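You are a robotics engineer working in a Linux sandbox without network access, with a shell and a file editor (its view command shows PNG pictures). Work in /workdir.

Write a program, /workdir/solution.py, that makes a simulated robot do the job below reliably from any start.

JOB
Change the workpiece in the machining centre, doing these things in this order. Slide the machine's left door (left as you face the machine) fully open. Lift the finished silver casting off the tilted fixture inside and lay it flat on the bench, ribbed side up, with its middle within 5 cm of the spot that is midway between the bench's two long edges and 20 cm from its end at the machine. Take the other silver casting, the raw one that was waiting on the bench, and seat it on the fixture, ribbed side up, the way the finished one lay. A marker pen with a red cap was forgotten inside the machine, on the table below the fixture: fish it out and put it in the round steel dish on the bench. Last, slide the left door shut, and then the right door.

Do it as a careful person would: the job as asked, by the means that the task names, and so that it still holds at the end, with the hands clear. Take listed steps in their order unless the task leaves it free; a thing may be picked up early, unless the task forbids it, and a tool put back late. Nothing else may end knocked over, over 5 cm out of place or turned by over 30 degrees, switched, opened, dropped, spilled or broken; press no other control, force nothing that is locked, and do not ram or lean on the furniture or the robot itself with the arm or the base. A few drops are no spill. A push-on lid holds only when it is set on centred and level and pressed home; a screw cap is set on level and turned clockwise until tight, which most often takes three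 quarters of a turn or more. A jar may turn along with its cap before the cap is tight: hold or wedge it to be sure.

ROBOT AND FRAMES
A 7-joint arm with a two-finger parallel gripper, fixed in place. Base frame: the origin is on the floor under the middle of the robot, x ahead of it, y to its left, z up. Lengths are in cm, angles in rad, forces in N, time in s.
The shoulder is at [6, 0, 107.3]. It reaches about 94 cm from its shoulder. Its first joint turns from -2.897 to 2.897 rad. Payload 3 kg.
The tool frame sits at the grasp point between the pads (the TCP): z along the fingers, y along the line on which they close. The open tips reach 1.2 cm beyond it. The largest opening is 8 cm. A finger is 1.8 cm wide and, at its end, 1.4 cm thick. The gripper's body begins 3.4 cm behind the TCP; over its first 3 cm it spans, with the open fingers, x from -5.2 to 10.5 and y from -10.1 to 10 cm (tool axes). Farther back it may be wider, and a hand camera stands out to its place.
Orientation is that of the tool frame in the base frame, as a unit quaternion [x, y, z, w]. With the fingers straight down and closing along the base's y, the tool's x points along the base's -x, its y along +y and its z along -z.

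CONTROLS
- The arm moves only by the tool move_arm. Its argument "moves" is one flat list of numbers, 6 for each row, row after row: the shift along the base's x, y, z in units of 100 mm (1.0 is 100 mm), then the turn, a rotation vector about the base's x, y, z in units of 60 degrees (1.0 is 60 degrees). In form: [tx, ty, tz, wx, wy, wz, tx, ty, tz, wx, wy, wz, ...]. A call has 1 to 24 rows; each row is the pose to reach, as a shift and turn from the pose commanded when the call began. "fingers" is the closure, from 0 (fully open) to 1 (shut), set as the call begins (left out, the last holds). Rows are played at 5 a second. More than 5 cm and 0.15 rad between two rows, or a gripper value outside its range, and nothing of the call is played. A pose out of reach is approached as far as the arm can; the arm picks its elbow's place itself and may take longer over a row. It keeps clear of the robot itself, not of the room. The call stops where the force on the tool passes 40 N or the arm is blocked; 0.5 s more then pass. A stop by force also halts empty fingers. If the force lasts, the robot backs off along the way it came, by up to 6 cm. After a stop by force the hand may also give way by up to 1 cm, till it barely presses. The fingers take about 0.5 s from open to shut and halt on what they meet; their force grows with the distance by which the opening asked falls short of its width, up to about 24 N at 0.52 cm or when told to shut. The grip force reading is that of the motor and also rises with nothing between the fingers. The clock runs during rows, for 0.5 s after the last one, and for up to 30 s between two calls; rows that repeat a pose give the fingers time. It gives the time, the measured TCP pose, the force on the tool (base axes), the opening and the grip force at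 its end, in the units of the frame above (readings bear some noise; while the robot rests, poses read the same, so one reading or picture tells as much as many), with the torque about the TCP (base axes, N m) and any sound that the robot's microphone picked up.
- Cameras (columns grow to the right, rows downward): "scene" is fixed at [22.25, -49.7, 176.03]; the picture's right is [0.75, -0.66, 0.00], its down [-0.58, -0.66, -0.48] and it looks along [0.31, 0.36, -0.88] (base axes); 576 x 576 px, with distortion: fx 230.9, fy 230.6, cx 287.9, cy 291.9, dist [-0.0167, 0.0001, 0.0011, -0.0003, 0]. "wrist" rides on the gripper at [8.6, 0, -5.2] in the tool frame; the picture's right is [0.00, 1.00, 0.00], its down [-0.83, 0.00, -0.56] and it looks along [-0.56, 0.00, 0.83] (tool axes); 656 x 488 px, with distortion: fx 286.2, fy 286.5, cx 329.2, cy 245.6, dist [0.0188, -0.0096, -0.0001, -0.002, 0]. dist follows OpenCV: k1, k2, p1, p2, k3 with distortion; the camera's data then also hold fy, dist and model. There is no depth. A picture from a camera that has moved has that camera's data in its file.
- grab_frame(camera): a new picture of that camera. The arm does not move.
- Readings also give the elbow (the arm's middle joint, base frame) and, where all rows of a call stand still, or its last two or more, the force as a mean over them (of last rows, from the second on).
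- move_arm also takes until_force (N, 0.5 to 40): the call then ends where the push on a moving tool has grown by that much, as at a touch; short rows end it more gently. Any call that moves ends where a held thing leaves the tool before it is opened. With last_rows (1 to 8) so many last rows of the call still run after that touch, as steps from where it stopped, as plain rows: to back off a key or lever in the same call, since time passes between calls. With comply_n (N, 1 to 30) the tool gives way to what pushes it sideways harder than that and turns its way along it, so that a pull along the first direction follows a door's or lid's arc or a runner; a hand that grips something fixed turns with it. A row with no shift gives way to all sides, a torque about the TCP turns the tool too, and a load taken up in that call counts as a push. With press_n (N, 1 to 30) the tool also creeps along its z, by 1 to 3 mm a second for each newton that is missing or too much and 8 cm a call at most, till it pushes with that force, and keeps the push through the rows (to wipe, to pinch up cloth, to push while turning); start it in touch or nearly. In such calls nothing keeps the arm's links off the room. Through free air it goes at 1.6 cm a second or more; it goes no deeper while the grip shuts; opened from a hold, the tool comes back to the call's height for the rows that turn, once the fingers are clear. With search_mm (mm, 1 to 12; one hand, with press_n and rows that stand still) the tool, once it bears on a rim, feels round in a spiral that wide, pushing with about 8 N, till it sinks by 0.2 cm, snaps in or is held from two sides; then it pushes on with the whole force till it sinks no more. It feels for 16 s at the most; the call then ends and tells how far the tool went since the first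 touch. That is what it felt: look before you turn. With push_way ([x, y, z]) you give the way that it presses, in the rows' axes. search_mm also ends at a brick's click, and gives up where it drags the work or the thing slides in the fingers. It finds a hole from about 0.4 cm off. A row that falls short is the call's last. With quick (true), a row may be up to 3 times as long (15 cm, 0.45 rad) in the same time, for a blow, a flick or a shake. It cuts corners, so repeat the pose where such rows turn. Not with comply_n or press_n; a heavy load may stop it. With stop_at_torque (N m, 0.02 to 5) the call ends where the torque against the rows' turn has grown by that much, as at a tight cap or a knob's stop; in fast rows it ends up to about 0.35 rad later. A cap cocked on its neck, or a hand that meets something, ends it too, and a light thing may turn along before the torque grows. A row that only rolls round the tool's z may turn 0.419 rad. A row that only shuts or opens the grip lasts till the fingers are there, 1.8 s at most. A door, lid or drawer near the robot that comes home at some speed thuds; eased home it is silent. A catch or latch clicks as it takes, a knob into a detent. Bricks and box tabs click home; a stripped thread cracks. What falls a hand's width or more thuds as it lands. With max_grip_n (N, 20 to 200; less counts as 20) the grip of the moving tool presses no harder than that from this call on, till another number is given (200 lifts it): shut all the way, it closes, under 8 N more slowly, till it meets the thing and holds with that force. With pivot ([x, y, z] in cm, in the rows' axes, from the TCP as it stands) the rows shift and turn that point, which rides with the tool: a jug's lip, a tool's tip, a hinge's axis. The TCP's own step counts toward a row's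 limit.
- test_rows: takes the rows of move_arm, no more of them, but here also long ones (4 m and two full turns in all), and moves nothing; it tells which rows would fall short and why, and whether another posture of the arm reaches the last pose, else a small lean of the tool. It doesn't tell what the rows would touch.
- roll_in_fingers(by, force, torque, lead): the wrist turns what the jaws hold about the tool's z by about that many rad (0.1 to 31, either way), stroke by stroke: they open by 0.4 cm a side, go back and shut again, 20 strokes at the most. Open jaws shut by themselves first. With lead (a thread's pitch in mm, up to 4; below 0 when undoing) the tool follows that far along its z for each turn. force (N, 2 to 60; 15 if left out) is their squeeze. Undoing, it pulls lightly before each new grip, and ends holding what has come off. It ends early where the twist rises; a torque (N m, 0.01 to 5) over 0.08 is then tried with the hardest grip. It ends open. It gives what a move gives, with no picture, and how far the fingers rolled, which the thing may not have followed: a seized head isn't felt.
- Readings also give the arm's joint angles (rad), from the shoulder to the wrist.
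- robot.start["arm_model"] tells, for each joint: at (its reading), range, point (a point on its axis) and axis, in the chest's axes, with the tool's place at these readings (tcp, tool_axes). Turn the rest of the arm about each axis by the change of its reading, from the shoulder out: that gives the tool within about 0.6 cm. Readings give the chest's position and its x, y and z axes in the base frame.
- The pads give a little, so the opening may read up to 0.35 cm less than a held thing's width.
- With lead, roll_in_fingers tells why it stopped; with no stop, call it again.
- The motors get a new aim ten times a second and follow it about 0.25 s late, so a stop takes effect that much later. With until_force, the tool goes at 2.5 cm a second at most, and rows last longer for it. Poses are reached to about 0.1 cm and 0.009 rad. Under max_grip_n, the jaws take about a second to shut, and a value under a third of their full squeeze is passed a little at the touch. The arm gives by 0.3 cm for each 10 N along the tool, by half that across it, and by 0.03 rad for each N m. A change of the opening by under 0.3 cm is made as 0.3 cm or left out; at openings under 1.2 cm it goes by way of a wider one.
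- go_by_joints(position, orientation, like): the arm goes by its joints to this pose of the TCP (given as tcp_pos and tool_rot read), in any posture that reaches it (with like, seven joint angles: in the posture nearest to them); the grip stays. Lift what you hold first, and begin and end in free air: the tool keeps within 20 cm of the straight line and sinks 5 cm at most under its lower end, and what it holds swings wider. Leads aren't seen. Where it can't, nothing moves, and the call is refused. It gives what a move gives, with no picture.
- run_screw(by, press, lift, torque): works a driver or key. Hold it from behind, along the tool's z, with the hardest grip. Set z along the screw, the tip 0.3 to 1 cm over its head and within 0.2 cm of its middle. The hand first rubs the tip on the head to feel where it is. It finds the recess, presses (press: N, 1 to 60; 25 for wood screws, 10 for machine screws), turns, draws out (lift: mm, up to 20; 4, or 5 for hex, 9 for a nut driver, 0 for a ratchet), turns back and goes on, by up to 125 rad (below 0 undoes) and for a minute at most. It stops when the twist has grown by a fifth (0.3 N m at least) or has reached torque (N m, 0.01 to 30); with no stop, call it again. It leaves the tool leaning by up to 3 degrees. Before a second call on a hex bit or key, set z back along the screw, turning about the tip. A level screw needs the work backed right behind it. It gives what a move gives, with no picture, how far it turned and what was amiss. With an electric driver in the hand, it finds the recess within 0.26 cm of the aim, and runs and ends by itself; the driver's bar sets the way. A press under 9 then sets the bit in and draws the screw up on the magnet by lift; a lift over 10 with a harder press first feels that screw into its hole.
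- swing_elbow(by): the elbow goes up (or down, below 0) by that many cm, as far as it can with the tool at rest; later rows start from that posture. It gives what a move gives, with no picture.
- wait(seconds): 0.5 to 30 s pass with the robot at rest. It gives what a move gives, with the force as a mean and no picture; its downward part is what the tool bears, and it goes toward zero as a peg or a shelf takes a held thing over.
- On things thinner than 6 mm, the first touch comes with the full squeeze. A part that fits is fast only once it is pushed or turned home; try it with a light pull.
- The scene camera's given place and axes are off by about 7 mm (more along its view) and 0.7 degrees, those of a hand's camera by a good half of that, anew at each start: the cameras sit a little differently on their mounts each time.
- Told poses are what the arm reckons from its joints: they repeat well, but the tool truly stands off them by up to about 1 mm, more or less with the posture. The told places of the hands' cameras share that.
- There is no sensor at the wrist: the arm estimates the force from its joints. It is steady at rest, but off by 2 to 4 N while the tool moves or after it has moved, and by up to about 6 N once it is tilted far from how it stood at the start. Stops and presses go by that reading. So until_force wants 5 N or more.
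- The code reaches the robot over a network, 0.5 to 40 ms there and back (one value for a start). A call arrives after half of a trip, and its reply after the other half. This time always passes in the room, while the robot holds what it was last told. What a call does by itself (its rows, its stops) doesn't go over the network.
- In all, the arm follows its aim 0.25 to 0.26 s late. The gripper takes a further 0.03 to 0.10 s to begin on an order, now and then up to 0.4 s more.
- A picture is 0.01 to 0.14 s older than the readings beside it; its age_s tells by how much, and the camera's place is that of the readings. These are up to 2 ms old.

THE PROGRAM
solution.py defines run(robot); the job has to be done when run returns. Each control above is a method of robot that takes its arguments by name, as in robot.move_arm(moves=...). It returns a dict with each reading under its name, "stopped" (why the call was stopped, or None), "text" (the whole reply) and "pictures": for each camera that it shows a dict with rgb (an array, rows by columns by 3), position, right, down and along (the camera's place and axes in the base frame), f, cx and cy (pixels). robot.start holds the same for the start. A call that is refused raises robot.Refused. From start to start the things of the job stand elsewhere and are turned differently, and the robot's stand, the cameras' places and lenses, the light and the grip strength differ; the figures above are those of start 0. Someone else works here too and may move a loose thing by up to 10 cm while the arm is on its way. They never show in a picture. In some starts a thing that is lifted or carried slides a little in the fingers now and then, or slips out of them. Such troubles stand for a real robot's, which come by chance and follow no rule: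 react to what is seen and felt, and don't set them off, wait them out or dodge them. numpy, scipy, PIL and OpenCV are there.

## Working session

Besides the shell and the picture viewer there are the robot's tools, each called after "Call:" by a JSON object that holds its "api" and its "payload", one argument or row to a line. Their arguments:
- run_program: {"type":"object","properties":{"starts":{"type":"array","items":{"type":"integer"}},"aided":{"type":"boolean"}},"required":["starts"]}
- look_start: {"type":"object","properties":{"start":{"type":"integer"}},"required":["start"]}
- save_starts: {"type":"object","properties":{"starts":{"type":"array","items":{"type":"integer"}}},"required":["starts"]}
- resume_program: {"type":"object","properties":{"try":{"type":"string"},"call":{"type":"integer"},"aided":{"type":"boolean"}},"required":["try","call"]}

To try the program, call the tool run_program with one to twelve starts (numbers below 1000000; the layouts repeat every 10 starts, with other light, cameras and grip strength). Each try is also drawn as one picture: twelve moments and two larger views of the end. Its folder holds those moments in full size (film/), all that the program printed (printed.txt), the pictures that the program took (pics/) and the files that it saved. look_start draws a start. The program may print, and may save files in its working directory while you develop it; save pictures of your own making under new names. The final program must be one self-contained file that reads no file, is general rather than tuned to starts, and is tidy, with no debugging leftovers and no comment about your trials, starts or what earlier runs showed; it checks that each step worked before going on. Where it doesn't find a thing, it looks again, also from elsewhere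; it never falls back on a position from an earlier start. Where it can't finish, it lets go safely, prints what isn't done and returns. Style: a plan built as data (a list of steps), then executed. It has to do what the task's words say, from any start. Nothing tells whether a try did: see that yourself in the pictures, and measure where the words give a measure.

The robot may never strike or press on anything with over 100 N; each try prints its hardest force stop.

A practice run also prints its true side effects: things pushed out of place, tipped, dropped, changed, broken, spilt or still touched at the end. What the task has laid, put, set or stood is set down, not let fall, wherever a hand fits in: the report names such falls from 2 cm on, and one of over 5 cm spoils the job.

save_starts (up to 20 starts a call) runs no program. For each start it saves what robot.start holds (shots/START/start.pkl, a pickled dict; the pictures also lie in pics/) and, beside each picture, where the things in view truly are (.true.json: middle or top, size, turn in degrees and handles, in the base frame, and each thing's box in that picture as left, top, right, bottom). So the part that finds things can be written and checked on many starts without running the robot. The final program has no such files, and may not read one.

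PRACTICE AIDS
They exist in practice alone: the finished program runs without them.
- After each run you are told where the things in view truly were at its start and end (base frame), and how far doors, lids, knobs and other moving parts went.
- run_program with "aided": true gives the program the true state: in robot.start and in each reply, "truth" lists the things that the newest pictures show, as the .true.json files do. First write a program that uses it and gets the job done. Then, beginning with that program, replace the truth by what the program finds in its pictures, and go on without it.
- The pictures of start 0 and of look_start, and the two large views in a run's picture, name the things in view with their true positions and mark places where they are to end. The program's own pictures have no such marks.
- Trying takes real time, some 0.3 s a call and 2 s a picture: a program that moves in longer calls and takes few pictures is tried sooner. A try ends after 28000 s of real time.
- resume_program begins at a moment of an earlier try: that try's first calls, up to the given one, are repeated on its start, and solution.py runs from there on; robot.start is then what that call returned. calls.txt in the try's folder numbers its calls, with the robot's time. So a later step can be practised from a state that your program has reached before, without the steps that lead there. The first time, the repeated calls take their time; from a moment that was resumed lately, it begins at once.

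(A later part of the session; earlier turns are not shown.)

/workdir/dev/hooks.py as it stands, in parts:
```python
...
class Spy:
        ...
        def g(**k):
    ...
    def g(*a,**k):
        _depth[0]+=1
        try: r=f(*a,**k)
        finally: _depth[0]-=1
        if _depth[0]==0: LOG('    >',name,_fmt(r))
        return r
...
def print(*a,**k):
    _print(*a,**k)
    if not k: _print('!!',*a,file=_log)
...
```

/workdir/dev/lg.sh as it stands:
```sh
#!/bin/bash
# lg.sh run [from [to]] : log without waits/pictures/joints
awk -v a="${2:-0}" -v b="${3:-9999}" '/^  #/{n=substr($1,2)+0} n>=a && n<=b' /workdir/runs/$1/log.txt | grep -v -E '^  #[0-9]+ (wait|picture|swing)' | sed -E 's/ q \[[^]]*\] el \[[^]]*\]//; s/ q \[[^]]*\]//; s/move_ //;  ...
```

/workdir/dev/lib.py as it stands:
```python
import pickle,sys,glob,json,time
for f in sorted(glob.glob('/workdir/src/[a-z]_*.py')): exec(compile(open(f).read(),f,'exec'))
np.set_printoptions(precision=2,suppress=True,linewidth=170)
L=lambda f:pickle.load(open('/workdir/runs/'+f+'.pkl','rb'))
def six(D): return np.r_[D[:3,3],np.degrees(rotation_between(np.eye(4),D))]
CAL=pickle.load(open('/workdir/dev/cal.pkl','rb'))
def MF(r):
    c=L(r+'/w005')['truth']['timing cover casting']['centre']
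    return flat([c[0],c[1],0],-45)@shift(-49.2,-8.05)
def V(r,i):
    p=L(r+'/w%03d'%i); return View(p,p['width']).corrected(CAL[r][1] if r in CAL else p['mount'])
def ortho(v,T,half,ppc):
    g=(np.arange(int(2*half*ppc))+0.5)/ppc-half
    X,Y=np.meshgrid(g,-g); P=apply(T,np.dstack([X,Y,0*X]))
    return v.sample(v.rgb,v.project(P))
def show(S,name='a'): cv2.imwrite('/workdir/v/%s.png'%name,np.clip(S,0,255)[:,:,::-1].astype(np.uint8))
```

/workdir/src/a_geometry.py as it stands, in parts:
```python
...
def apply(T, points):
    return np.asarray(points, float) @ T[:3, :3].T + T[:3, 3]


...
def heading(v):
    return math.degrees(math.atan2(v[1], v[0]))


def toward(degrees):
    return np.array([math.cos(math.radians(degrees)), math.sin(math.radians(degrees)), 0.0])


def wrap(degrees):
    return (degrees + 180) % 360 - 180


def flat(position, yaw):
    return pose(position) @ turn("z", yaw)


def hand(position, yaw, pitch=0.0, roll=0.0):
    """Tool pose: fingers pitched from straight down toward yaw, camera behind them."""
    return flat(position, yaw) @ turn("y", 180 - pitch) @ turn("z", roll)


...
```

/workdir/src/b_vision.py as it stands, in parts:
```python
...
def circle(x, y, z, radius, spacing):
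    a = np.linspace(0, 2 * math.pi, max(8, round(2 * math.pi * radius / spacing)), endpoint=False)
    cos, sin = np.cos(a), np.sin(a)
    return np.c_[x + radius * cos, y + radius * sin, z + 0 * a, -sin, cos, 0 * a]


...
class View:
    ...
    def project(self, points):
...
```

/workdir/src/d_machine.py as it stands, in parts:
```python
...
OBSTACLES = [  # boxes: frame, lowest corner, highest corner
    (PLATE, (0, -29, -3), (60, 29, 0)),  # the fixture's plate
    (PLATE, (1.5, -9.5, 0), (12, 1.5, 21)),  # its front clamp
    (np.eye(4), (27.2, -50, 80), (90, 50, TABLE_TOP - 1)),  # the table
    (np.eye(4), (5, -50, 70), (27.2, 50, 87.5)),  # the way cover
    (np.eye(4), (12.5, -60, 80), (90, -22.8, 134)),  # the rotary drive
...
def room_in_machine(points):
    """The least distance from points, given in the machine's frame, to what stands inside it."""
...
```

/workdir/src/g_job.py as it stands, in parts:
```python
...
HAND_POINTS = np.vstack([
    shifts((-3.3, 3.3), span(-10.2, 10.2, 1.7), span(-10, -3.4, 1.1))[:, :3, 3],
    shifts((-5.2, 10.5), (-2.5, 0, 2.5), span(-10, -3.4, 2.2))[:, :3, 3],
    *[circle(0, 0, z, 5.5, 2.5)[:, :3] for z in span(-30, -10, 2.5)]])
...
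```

```bash
cd /workdir/dev; grep -h -B2 -A1 "passed it" ../runs/020_start10/log.txt ../runs/020_start13/log.txt | grep -v -E "wait|Trouble"| cut -c1-170; echo; ./lg.sh 020_start15 56 90 | grep -v -E "search_|casting_near|casting_in_f" | cut -c1-120; echo; ./lg.sh 020_start8 118 150 | cut -c1-120
```

```text
  #26 move_ t=54.0 [75.47, 27.59, 136.52] F [-3.3, -16.3, 0.9] w 3.1 8.2 q [ 0.6  0.2 -0.2  1.4 -0.7  0.7  0.9] el [-25.  -2. 136.]  
  #27 move_ t=56.2 [75.53, 27.49, 136.46] F [-2.1, -0.2, -0.4] w 5.52 0.1 q [ 0.6  0.2 -0.2  1.4 -0.7  0.7  0.9] el [-25.  -3. 136.]  
  #28 move_ t=57.8 [73.57, 28.57, 138.43] F [-2.6, -0.4, -1.9] w 5.52 0.6 q [ 0.6  0.2 -0.2  1.4 -0.6  0.8  0.9] el [-26.  -3. 137.] row 6: the force on the tool passed i
--
  #27 move_ t=53.7 [74.99, 34.65, 136.57] F [-14.7, -17.7, -0.3] w 3.34 9.4 q [ 0.5  0.3  0.   1.2 -0.8  0.8  1. ] el [-20.  -4. 134.]  
  #28 move_ t=55.9 [74.99, 34.48, 136.57] F [-3.6, -0.3, -0.7] w 5.47 0.0 q [ 0.5  0.3  0.   1.2 -0.8  0.8  1. ] el [-20.  -4. 134.]  
  #29 move_ t=57.5 [72.63, 35.77, 139.62] F [-1.8, 0.3, 1.5] w 5.47 0.1 q [ 0.6  0.3  0.   1.2 -0.8  0.9  0.9] el [-21.  -4. 135.] row 6: the force on the tool passed its

 #56 t=114.9 [45.1 22.35 135.01] F [0.6 0.3 -13.2] w 1.3 41.4 
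 > landing T[54.74 63.85 73.5 ] yaw -148.8 tilt 0.0
 truth: timing cover casting [44.3 48.6 111.0] -149.0 2
 #57 t=119.3 [41.37 48.48 111.98] F [0.0 0.4 -10.9] w 1.28 40.8 
 truth: timing cover casting [54.9 63.7 87.5] -149.0 1
 #58 t=124.0 [51.87 63.67 88.46] F [-0.7 0.1 -11.1] w 1.28 40.9 
 held: tcp in casting [ 2.55 -1.38 0.94] [-0.34 -1.15 -1.72]
 > landing T[55.05 64.24 73.5 ] yaw -138.8 tilt 0.0
 truth: timing cover casting [55.2 64.2 87.5] -140.0 0
 #61 t=127.5 [52.22 63.66 88.49] F [0.1 1.1 -11.2] w 1.28 41.0 
 truth: timing cover casting [55.1 64.1 76.0] -139.0 0
 #62 t=130.1 [52.23 63.58 76.98] F [0.5 0.1 -11.2] w 1.28 41.3 
 truth: timing cover casting [55.2 64.2 73.5] -139.0 0
 #63 t=133.8 [52.23 63.64 74.47] F [1.7 0.5 1.8] w 1.3 40.8 
 truth: timing cover casting [55.0 64.0 73.5] -139.0 0
 #64 t=136.6 [52.1 63.52 74.46] F [0.7 -0.2 2.8] w 2.59 0.4 
 truth: timing cover casting [57.0 65.6 73.5] -139.0 0
 #65 t=139.9 [54.44 65.37 74.83] F [-7.1 -5.1 12.6] w 2.66 2.7 
 truth: timing cover casting [57.6 66.1 73.5] -139.0 0
 #66 t=141.6 [55.01 65.77 74.9] F [-1.3 -1.1 2.8] w 2.59 0.2 row 6: the force on the tool passed its 
!! Trouble with 'lay the finished casting on the bench': stopped in row 6: the force on the tool passed its limit at 40 
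 #68 t=145.9 [52.27 63.72 88.47] F [0.1 0.9 1.4] w 2.58 0.1 
 #69 t=149.2 [47.17 53.92 105.02] F [-0.5 0.5 1.0] w 2.58 0.0 
 #72 t=152.6 [49.67 56.18 105.08] F [-1.6 -0.8 0.1] w 2.58 0.1 
 #75 t=155.9 [49.68 56.16 105.1] F [-1.5 0.0 0.3] w 0.0 32.0 
 #76 t=159.8 [53.44 61.4 93.98] F [0.0 -1.0 0.6] w 0.0 31.7 
 #77 t=163.7 [57.3 66.76 82.9] F [-0.7 -0.2 2.3] w 0.0 31.6 
 #80 t=170.4 [57.19 66.74 74.87] F [-2.4 1.0 2.2] w 0.0 31.8 
 truth: timing cover casting [54.5 62.3 73.5] -141.0 0
 #81 t=173.3 [53.55 61.87 75.4] F [3.7 4.8 7.7] w 0.0 31.6 
 #82 t=174.8 [53.94 62.44 74.74] F [0.2 -0.3 0.7] w 0.0 31.9 
 #83 t=176.9 [54.0 62.42 84.77] F [1.1 -1.2 0.3] w 0.0 31.5 
 #84 t=180.8 [51.86 59.24 94.89] F [-0.1 -0.3 0.3] w 0.0 32.0 
 #85 t=184.8 [49.68 55.96 105.13] F [-1.6 1.5 1.6] w 0.0 32.2 
 #88 t=188.0 [49.69 55.97 105.13] F [-1.2 1.3 1.6] w 2.59 0.2 
 #89 t=191.5 [51.6 61.89 83.32] F [0.1 0.4 2.1] w 2.59 0.1 

 > find_pen T[ 69.56 -25.16 92.9 ] yaw 127.0 tilt 0.0 | 1.42
 > pen_grip T[29.74 11.14 93.65] yaw 170.0 tilt 30.0 | 1.83
 #119 t=252.4 [52.75 -23.38 118.75] F [1.0 -1.7 -0.7] w 8.0 0.0 
 #120 t=255.6 [64.32 -19.13 105.58] F [0.2 -0.7 0.1] w 8.0 0.1 
 > find_pen T[ 69.94 -25.72 92.9 ] yaw 128.0 tilt 0.0 | 1.36
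 truth: marker pen [65.2 -32.9 92.8] 139.0 146
 #123 t=259.6 [63.95 -19.01 96.26] F [1.8 -0.7 -0.4] w 8.0 0.0 
 #124 t=261.9 [67.52 -22.52 96.26] F [0.4 -1.5 -0.6] w 8.0 0.1 
 #125 t=264.0 [67.52 -22.52 93.58] F [1.2 -0.9 -1.2] w 8.0 0.0 
 #126 t=265.3 [67.53 -22.52 93.6] F [1.5 -1.1 -0.9] w 2.91 0.1 
 #127 t=266.4 [67.53 -22.52 93.6] F [1.5 -1.0 -0.9] w 2.51 0.0 
 #128 t=267.7 [67.53 -22.52 93.6] F [1.4 -1.1 -1.1] w 0.0 33.4 
!! Trouble with 'put the pen in the dish': the fingers missed the pen
 #130 t=270.5 [67.53 -22.54 96.23] F [1.0 -1.5 -0.6] w 0.0 33.4 
 #131 t=272.6 [63.95 -18.99 96.32] F [1.7 -1.0 -2.4] w 0.0 33.2 
 #132 t=275.3 [64.27 -19.13 105.6] F [1.2 -0.3 -0.7] w 0.0 32.9 
 #133 t=279.1 [52.8 -23.41 118.73] F [0.5 -0.5 0.0] w 0.0 33.5 
 #134 t=282.8 [41.22 -11.94 124.48] F [0.7 -0.7 -0.1] w 0.0 33.7 
 #135 t=286.5 [29.76 -0.37 130.0] F [1.1 -2.5 0.3] w 0.0 33.4 
 #136 t=288.0 [29.68 -0.5 129.98] F [0.6 -2.4 0.5] w 0.0 33.2 
 #137 t=291.1 [52.68 -23.36 118.65] F [1.1 -0.4 0.0] w 0.0 33.9 
 > find_pen T[ 65.81 -33.21 92.9 ] yaw 140.0 tilt 0.0 | 1.52
!! Trouble with 'put the pen in the dish': the hand has no room at the pen
 #141 t=295.0 [52.66 -23.34 118.65] F [1.1 -0.6 0.2] w 0.0 33.8 
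 #142 t=298.7 [41.27 -11.92 124.35] F [1.2 -2.0 0.1] w 0.0 33.5 
 #143 t=302.4 [29.62 -0.52 129.95] F [1.8 -1.4 1.5] w 0.0 33.0 
 #144 t=304.0 [29.66 -0.42 129.94] F [2.2 -1.6 0.8] w 0.0 32.7 
 #145 t=307.1 [52.77 -23.41 118.72] F [1.8 -2.1 -0.6] w 0.0 33.2 
 > find_pen T[ 65.87 -33.29 92.9 ] yaw 140.0 tilt 0.0 | 1.51
!! Trouble with 'put the pen in the dish': the hand has no room at the pen
 #149 t=310.9 [52.74 -23.31 118.71] F [1.4 -1.3 -0.5] w 0.0 33.2 
 #150 t=314.6 [41.22 -11.87 124.36] F [0.0 -1.8 -0.1] w 0.0 33.0 
```

```bash
cd /workdir/dev; ls ../runs/020_start8/w1[1-4]*.pkl | xargs -n1 basename | tr '\n' ' '; cat > t24.py <<'E'
from lib import *
ims=[]
for r,i in (('020_start8',122),('020_start8',139)):
    p=L(r+'/w%03d'%i); v=V(r,i); M=p['machine']
    im=np.clip((v.rgb/255)**0.6*255,0,255).astype(np.uint8).copy()
    for X in range(28,52,4):
      for Y in range(-20,25,5):
        q=v.project(apply(M,[[X,Y,92]]))[0]
        cv2.circle(im,tuple(np.int32(q)),1,(0,255,0),-1)
        if Y in(-10,10): cv2.putText(im,'%d,%d'%(X,Y),tuple(np.int32(q+[3,3])),0,0.3,(255,255,0),1)
    for F,lo,hi in OBSTACLES[:2]:
        for a in itertools.product(*zip(lo,hi)):
            for k in range(3):
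                b=list(a); b[k]=hi[k]
                P=apply(M@F,np.linspace(a,b,60)); ok=(P-v.place[:3,3])@v.place[:3,2]>2
                for q in v.project(P[ok]): cv2.circle(im,tuple(np.int32(q)),0,(255,0,255),-1)
    ims.append(im)
show(np.hstack(ims))
E
python3 t24.py
```

```text
w114.pkl w118.pkl w122.pkl w139.pkl w147.pkl 
```

View /workdir/v/a.png

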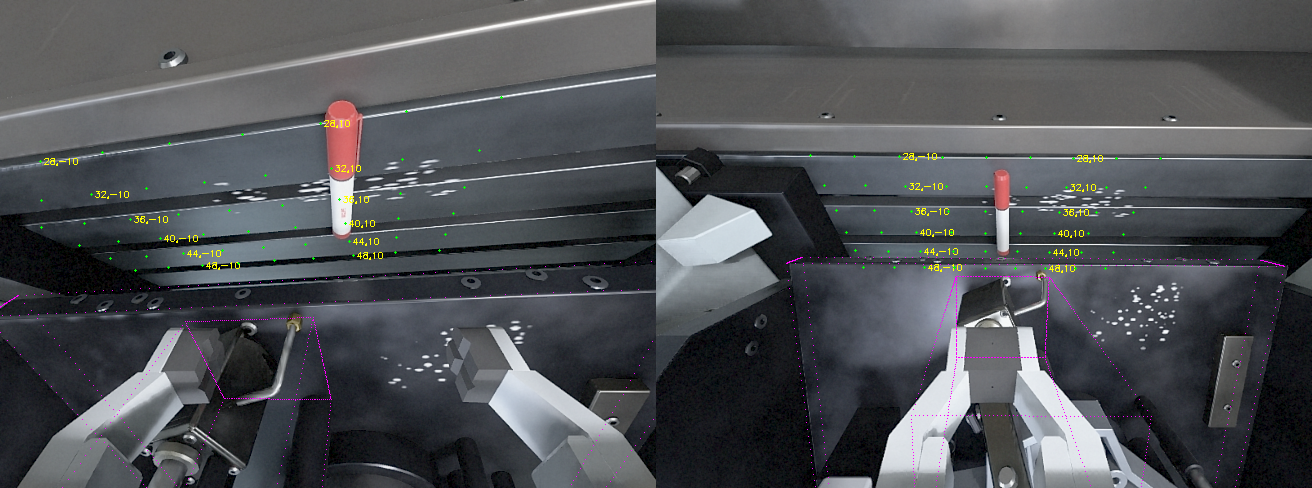

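```bash
cd /workdir/dev; cat > t25.py <<'E'
from lib import *
def grip_for(pen):
    options=[]
    for yaw, pitch, back in itertools.product(range(-50, 51, 10), (15,20, 25, 30, 35,40), (2.2, 4, 5.6)):
        along = pen[:3, 0] * np.sign(pen[:3, 0] @ toward(yaw) + 1e-9)
        askew = abs(wrap(heading(along) - yaw))
        if askew>58: continue
        T = hand(pen[:3, 3] - back * along + [0, 0, 0.75], yaw, pitch)
        P=apply(T,HAND_POINTS)
        r0=min(room_in_machine(P),room_in_machine(P+[0,0,2.6]))
        if r0<=0: continue
        for slope in (20,40,60):
            way=11*np.array([-math.sin(math.radians(slope)),0,math.cos(math.radians(slope))])
            room=min(r0,room_in_machine(np.vstack([P+[0,0,2.6]+t*way for t in (0.3,0.6,1)])))
            if room>0: options.append((min(room, 2.0) - (askew / 35) ** 2 - 0.2 * back-0.01*slope, room,yaw,pitch,back,slope,askew))
    return max(options) if options else None
t=time.time()
for h in (0,45,90,135):
    print('heading',h)
    for X in (29,31,33,35,37,39):
        print(X,' '.join(('%4.1f'%g[1] if g else '  --') for Y in (-20,-16,-12,-8,-4,0,4,8,12,16,20) for g in [grip_for(flat([X,Y,92.9],h))]))
print((time.time()-t)/264)
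for p in [(30.3,-2.9,90),(32.1,-7.5,43),(32.5,1,-41),(29.9,.1,138),(33.1,11.7,223),(30.9,3.6,-69),(32.1,9.1,43),(32.6,1.9,-42),(33.2,10.6,172),(29.5,-11.6,-82),(36.7,2,184)]:
    print(p,np.array(grip_for(flat([p[0],p[1],92.9],p[2]))))
E
python3 t25.py
```

```text
heading 0
29   --   --  1.8  3.8  3.4  3.3  3.3  3.4  3.8  4.5  4.8
31   --   --  1.8  2.9  2.4  2.4  2.4  2.4  2.9  3.6  3.8
33   --   --  0.7  2.2  2.9  2.9  2.9  2.9  2.2  2.8  3.0
35   --   --  0.6  2.1  2.0  2.0  2.0  2.0  2.1  2.0  2.1
37   --   --  0.6  2.0  2.0  2.0  2.0  2.0  2.0  2.0  2.0
39   --   --  0.6  1.9  1.9  1.9  1.9  1.9  1.9  1.9  1.9
heading 45
29   --   --   --  1.5  2.0  2.3  2.4  2.4  2.4  2.4  2.4
31   --   --   --  1.7  2.0  2.0  2.0  2.0  2.0  2.0  2.0
33   --   --   --  1.8  2.2  2.1  1.7  1.7  1.7  1.7  1.7
35   --   --   --  1.4  2.0  2.0  2.0  2.0  2.0  2.0  2.0
37   --   --   --  0.5  1.7  1.8  1.8  1.8  1.8  1.8  1.8
39   --   --   --  0.6  0.2  0.2  0.2  0.2  0.2  0.2  0.2
heading 90
29  0.3  0.3  1.2  1.2  1.2  1.2  1.2  1.2  1.2  1.2  0.3
31   --   --   --   --   --   --   --   --   --   --   --
33   --   --   --   --   --   --   --   --   --   --   --
35   --   --   --   --   --   --   --   --   --   --   --
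37   --   --   --   --   --   --   --   --   --   --   --
39   --   --   --   --   --   --   --   --   --   --   --
heading 135
29   --  2.3  2.4  2.4  2.4  2.4  2.3  2.4  2.4  2.4  2.4
31   --  2.5  2.0  2.0  2.0  2.0  2.0  2.0  2.0  2.0  2.6
33   --  1.8  1.7  1.7  1.7  1.7  2.1  2.2  1.7  1.7  1.7
35   --  1.1  2.0  2.0  2.0  2.0  2.0  2.0  2.0  2.0  1.9
37   --  0.4  1.8  1.8  1.8  1.8  1.8  1.7  1.8  1.8  1.8
39   --  0.2  0.2  0.2  0.2  0.2  0.2  0.2  0.2  0.2  0.2
0.13240952112457968
(30.3, -2.9, 90) [-2.42  0.26 40.   40.    2.2  20.   50.  ]
(32.1, -7.5, 43) [ 0.47  2.39 10.   30.    2.2  20.   33.  ]
(32.5, 1, -41) [  0.8    2.01 -20.    40.     2.2   40.    21.  ]
(29.9, 0.1, 138) [  1.24   2.01 -30.    40.     2.2   20.    12.  ]
(33.1, 11.7, 223) [ 0.4   1.67 20.   40.    2.2  40.   23.  ]
(30.9, 3.6, -69) [ -0.41   1.84 -30.    40.     4.    20.    39.  ]
(32.1, 9.1, 43) [ 0.73  2.25 20.   35.    2.2  40.   23.  ]
(32.6, 1.9, -42) [  0.76   2.01 -20.    40.     2.2   40.    22.  ]
(33.2, 10.6, 172) [  1.16   2.98 -10.    30.     2.2   40.     2.  ]
(29.5, -11.6, -82) [ -1.05   2.01 -30.    40.     2.2   40.    52.  ]
(36.7, 2, 184) [ 0.79  2.01  0.   40.    4.   40.    4.  ]
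```

```bash
cd /workdir; ls; ls src dev; wc -l src/*; cat dev/mk.sh; cat dev/hooks.py
```

```text
dev
pics
runs
shots
solution.py
src
start0
v
dev:
base.py
cal.pkl
cal0.pkl
e1.py
e10.py
e11.py
e12.py
e2.py
e3.py
e4.py
e5.py
e6.py
e7.py
e8.py
e9.py
hooks.py
inhand.pkl
lg.sh
lib.py
mk.sh
r.py
res.py
sheet.py
sum.sh
t1.py
t10.py
t11.py
t12.py
t13.py
t14.py
t15.py
t16.py
t17.py
t18.py
t19.py
t2.py
t20.py
t21.py
t22.py
t23.py
t24.py
t25.py
t3.py
t4.py
t5.py
t6.py
t7.py
t8.py
t9.py

src:
a_geometry.py
b_vision.py
c_casting.py
d_machine.py
e_bench.py
f_arm.py
g_job.py
  111 src/a_geometry.py
  160 src/b_vision.py
  102 src/c_casting.py
   74 src/d_machine.py
  111 src/e_bench.py
  144 src/f_arm.py
  603 src/g_job.py
 1305 total
#!/bin/bash
cat /workdir/src/[a-z]_*.py "$@" > /workdir/solution.py

# ======== development hooks (not part of the final program)
import pickle as _pk, time as _tm
np.set_printoptions(precision=2,suppress=True,linewidth=200)
TRUTH={}
_log=open('log.txt','w',buffering=1)
def LOG(*a): print(*a,file=_log)
def six(D): return np.r_[D[:3,3],np.degrees(rotation_between(np.eye(4),D))]
class Spy:
    def __init__(s,r): s.r=r; s.start=r.start; s.Refused=r.Refused; s.n=0; s.arm=None; s.job=None; s.last=r.start; s.note(r.start)
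    def note(s,r):
        for t in r.get('truth') or []:
            o=TRUTH.get(t['name'])
            if o and 'centre' in t and t['name'] in ('raw timing cover','marker pen','chip dish','timing cover casting') and (np.linalg.norm(np.subtract(o['centre'],t['centre']))>0.15): LOG('      truth:',t['name'],t['centre'],t.get('yaw'),t.get('tilt'))
            TRUTH[t['name']]=t
    def __getattr__(s,name):
        f=getattr(s.r,name)
        def g(**k):
            r=f(**k); s.n+=1; s.note(r)
            if name=='grab_frame':
                p=dict(r['pictures'][k['camera']]); p['truth']=dict(TRUTH); p['width']=s.last['gripper_width']
                p['T']=pose(s.last['tcp_pos'],Rotation.from_quat(s.last['tool_rot']).as_matrix()); p['mount']=None if s.arm is None else s.arm.mount_error
                p['machine']=getattr(s.job,'machine',None)
                _pk.dump(p,open('%s%03d.pkl'%(k['camera'][0],s.n),'wb')); LOG('  #%d picture'%s.n)
            elif 'tcp_pos' in r:
                s.last=r
                LOG('  #%d %s t=%.1f'%(s.n,name[:5],r['time']),r['tcp_pos'],'F',r['force'],'w',r['gripper_width'],r['grasp_force'],'q',np.round(r['joint angles'],1),'el',(np.round(apply(inverse(s.job.machine),r['elbow'])) if s.job is not None and s.job.machine is not None else '[]'),(r['stopped'] or '')[11:50],' '.join(l for l in r['text'].split('\n') if 'sound' in l or 'heard' in l))
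            return r
        return g
def _fmt(x):
    if isinstance(x,np.ndarray) and x.shape==(4,4): return 'T%s yaw %.1f tilt %.1f'%(x[:3,3],heading(x[:3,0]),math.degrees(math.acos(min(1,abs(x[2,2])))))
    if isinstance(x,tuple): return ' | '.join(_fmt(y) for y in x)
    if isinstance(x,(float,np.floating)): return '%.2f'%x
    return str(x)[:80]
_depth=[0]
def _logged(f,name):
    def g(*a,**k):
        _depth[0]+=1
        try: r=f(*a,**k)
        finally: _depth[0]-=1
        if _depth[0]==0: LOG('    >',name,_fmt(r))
        return r
    return g
for _n in 'settle_casting search_casting casting_near casting_in_fingers survey find_door find_bench find_dish dish_near find_pen pen_in_fingers'.split(): globals()[_n]=_logged(globals()[_n],_n)
for _n in ('landing','pen_grip'): setattr(Job,_n,_logged(getattr(Job,_n),_n))
_init=Job.__init__
def _init2(self,robot):
    _init(self,robot); robot.arm=self.arm; robot.job=self
    if STATE:
        self.__dict__.update(STATE); self.arm.mount_error=STATE['_mount']
Job.__init__=_init2
_perform=perform
def perform(job,step,refused):
    LOG('==',step.what,'| call',job.arm.robot.n+CALL0)
    st={k:v for k,v in job.__dict__.items() if k not in('arm','fixture_views')}; st['_mount']=job.arm.mount_error; st['_call']=job.arm.robot.n+CALL0
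    _pk.dump(st,open('state%d.pkl'%ALL.index(step),'wb'))
    return _perform(job,step,refused)
ALL=list(PLAN); CALL0=0; STATE=None
_print=print
def print(*a,**k):
    _print(*a,**k)
    if not k: _print('!!',*a,file=_log)
_run=run
def run(robot): _run(Spy(robot))

_sif=Job.see_in_fingers
def _sif2(self):
    v=_sif(self)
    if self.carried!=PEN: LOG('    held: tcp in casting',inverse(self.held)[:3,3],min((six(self.held@G)[3:] for G in RING_GRIPS),key=np.linalg.norm))
    return v
Job.see_in_fingers=_sif2
```

```bash
cd /workdir; cat src/a_geometry.py src/f_arm.py
```

```text
"""Change the workpiece in the machining centre.

The job is the list of steps in PLAN, at the end of this file. Lengths are in cm
and poses are 4 x 4 matrices. The program knows the shapes of the machine and of
the castings; where anything stands is measured with the cameras.
"""
import collections
import itertools
import math

import cv2
import numpy as np
from scipy.ndimage import maximum_filter
from scipy.optimize import least_squares
from scipy.spatial.transform import Rotation


class StepFailed(Exception):
    """A step could not be finished."""


# ------------------------------------------------------------------ geometry

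def unit(v):
    v = np.asarray(v, float)
    return v / np.linalg.norm(v, axis=-1, keepdims=True)


def pose(position, rotation=np.eye(3)):
    T = np.eye(4)
    T[:3, :3], T[:3, 3] = rotation, position
    return T


def shift(x=0.0, y=0.0, z=0.0):
    return pose([x, y, z])


def turn(axis, degrees):
    return pose([0, 0, 0], Rotation.from_euler(axis, degrees, degrees=True).as_matrix())


def twist(six):
    """The pose given by a shift and a rotation vector."""
    return pose(six[:3], Rotation.from_rotvec(six[3:]).as_matrix())


def inverse(T):
    return np.linalg.inv(T)


def apply(T, points):
    return np.asarray(points, float) @ T[:3, :3].T + T[:3, 3]


def rotation_between(A, B):
    return Rotation.from_matrix(B[:3, :3] @ A[:3, :3].T).as_rotvec()


def gap(A, B):
    """Distance (cm) and angle (degrees) between two poses."""
    return (np.linalg.norm(B[:3, 3] - A[:3, 3]),
            math.degrees(np.linalg.norm(rotation_between(A, B))))


def heading(v):
    return math.degrees(math.atan2(v[1], v[0]))


def toward(degrees):
    return np.array([math.cos(math.radians(degrees)), math.sin(math.radians(degrees)), 0.0])


def wrap(degrees):
    return (degrees + 180) % 360 - 180


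def flat(position, yaw):
    return pose(position) @ turn("z", yaw)


def hand(position, yaw, pitch=0.0, roll=0.0):
    """Tool pose: fingers pitched from straight down toward yaw, camera behind them."""
    return flat(position, yaw) @ turn("y", 180 - pitch) @ turn("z", roll)


def backed(T, distance):
    return T @ shift(z=-distance)


def span(low, high, step):
    return np.arange(low, high + step / 2, step)


def shifts(xs, ys, zs=(0.0,)):
    poses = np.tile(np.eye(4), (len(xs) * len(ys) * len(zs), 1, 1))
    poses[:, :3, 3] = list(itertools.product(xs, ys, zs))
    return poses


def turns(axis, angles):
    return np.array([turn(axis, a) for a in angles])


def combine(*sets):
    """All products of one pose from each set."""
    poses = np.eye(4)[None]
    for more in sets:
        poses = (poses[:, None] @ np.reshape(more, (1, -1, 4, 4))).reshape(-1, 4, 4)
    return poses


# ------------------------------------------------------------------- the arm

SHOULDER = np.array([6.0, 0.0, 107.3])
OPENING = 8.0
WRIST = (0, 0, -20.7)  # in the tool frame
CAMERA = pose([8.6, 0, -5.2]) @ turn("y", -34.2) @ turn("z", 90)  # in the tool frame
ROWS_PER_CALL, RAMP = 24, 5
FREE_STEP, LOADED_STEP = 4.0, 2.4  # cm a row at most


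def bearing(position):
    """The heading of a place as seen from the shoulder."""
    return heading(np.asarray(position) - SHOULDER)


def radius(position):
    return np.linalg.norm((np.asarray(position) - SHOULDER)[:2])


def lean_and_yaw(T):
    """A tool pose's lean from straight down, and its yaw on the turn that the wrist can make."""
    axis = np.cross([0, 0, -1.0], T[:3, 2]) + 1e-12
    lean = unit(axis) * math.acos(np.clip(-T[2, 2], -1, 1))
    yaw = heading(Rotation.from_rotvec(-lean).apply(-T[:3, 0]))
    return lean, bearing(T[:3, 3]) + 43 - wrap(bearing(T[:3, 3]) - yaw + 43)


def wrist_turn(T):
    """About what the last joint reads at a pose, in degrees."""
    return bearing(T[:3, 3]) - lean_and_yaw(T)[1]


def stretch(T):
    """Distance from the shoulder to the wrist; the arm is straight at 71.9 cm."""
    joint = apply(T, WRIST) - SHOULDER
    along = joint @ T[:3, 2]
    return math.hypot(along, math.sqrt(joint @ joint - along ** 2) - 8.8)


def reachable(T):
    return stretch(T) < 71.1 and -192 < wrist_turn(T) < 100


def viewpoint(eye, target, roll=0.0):
    """The tool pose that shows a target, above the fingers, to a camera at eye."""
    ray = unit(np.asarray(target, float) - eye)
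    T = hand([0, 0, 0], heading(ray), math.degrees(math.acos(-ray[2])) - 24)
    T = twist(np.r_[0, 0, 0, ray * math.radians(roll)]) @ T
    return pose(eye - apply(T, CAMERA[:3, 3])) @ T


def between(A, B, t):
    """The pose a share t of the way from A to B."""
    (lean_a, yaw_a), (lean_b, yaw_b) = lean_and_yaw(A), lean_and_yaw(B)
    place, lean = A[:3, 3] + t * (B[:3, 3] - A[:3, 3]), lean_a + t * (lean_b - lean_a)
    return twist(np.r_[place, lean]) @ hand([0, 0, 0], yaw_a + t * (yaw_b - yaw_a))


def rows_needed(A, B, step):
    """How many rows lead from A to B at step cm, and a like turn, a row."""
    angle = 8 * math.radians(gap(A, between(A, B, 1 / 8))[1])
    return max(gap(A, B)[0] / step, angle / min(0.125, 0.04 * step))


def eased(count):
    """Shares of a way, row by row, that start and end slowly."""
    speeds = np.minimum(1, np.minimum(np.arange(1, count + 1), np.arange(count, 0, -1)) / RAMP)
    return np.cumsum(speeds) / speeds.sum()


class Arm:
    """The robot's controls, in poses."""

    def __init__(self, robot):
        self.robot = robot
        self.reading = robot.start
        self.mount_error = np.zeros(6)
        self.top_step = FREE_STEP

    @property
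    def tool(self):
        return pose(self.reading["tcp_pos"], Rotation.from_quat(self.reading["tool_rot"]).as_matrix())

    @property
    def jaws(self):
        return self.reading["gripper_width"]

    @property
    def squeezes(self):
        return self.jaws > 0.6 and self.reading["grasp_force"] > 8

    def play(self, rows, **options):
        start, moves = self.tool, []
        for T in rows:
            moves += [*(T[:3, 3] - start[:3, 3]) / 10, *rotation_between(start, T) * 3 / math.pi]
        self.reading = self.robot.move_arm(moves=[float(v) for v in moves], **options)
        return self.reading["stopped"]

    def move(self, target, step=4.0):
        """Move smoothly through free air and check that the hand got there."""
        step = min(step, self.top_step)
        calls = math.ceil(rows_needed(self.tool, target, step) / (ROWS_PER_CALL - RAMP) + 1e-6)
        for left in range(calls, 0, -1):
            start, end = self.tool, between(self.tool, target, 1 / left)
            count = min(math.ceil(rows_needed(start, end, step)) + RAMP - 1, ROWS_PER_CALL)
            stopped = self.play([between(start, end, t) for t in eased(count)])
            distance, angle = gap(self.tool, end)
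            if stopped or distance > 1.8 or angle > 5:
                raise StepFailed(stopped or "the arm fell short of a pose")

    def feel(self, target, force, step=0.4):
        """Move slowly, up to a touch. Tells whether there was one."""
        start = self.tool
        count = int(np.clip(math.ceil(rows_needed(start, target, step)), 1, ROWS_PER_CALL))
        rows = [between(start, target, (i + 1) / count) for i in range(count)]
        return bool(self.play(rows, until_force=force))

    def set_jaws(self, width):
        self.reading = self.robot.move_arm(moves=[0.0] * 18, fingers=float(1 - width / OPENING))
        return self.jaws

    def rest(self):
        self.reading = self.robot.wait(seconds=0.5)

    def look(self):
        """A picture from the hand's camera, with the arm at rest."""
        self.rest()
        picture = self.robot.grab_frame(camera="wrist")["pictures"]["wrist"]
        return View(picture, self.jaws).corrected(self.mount_error)

    def look_from(self, T):
        self.move(T)
        return self.look()

    def raise_elbow(self):
        """With the hand in free air, bring the elbow up into line with shoulder and hand."""
        joints, tool = self.reading["joint angles"], self.tool
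        if abs(joints[2]) > 0.25:
            like = [math.radians(bearing(apply(tool, WRIST))), joints[1] * math.cos(joints[2]), 0,
                    joints[3], joints[4], joints[5], joints[6]]
            self.reading = self.robot.go_by_joints(
                position=self.reading["tcp_pos"], orientation=self.reading["tool_rot"], like=like)
```

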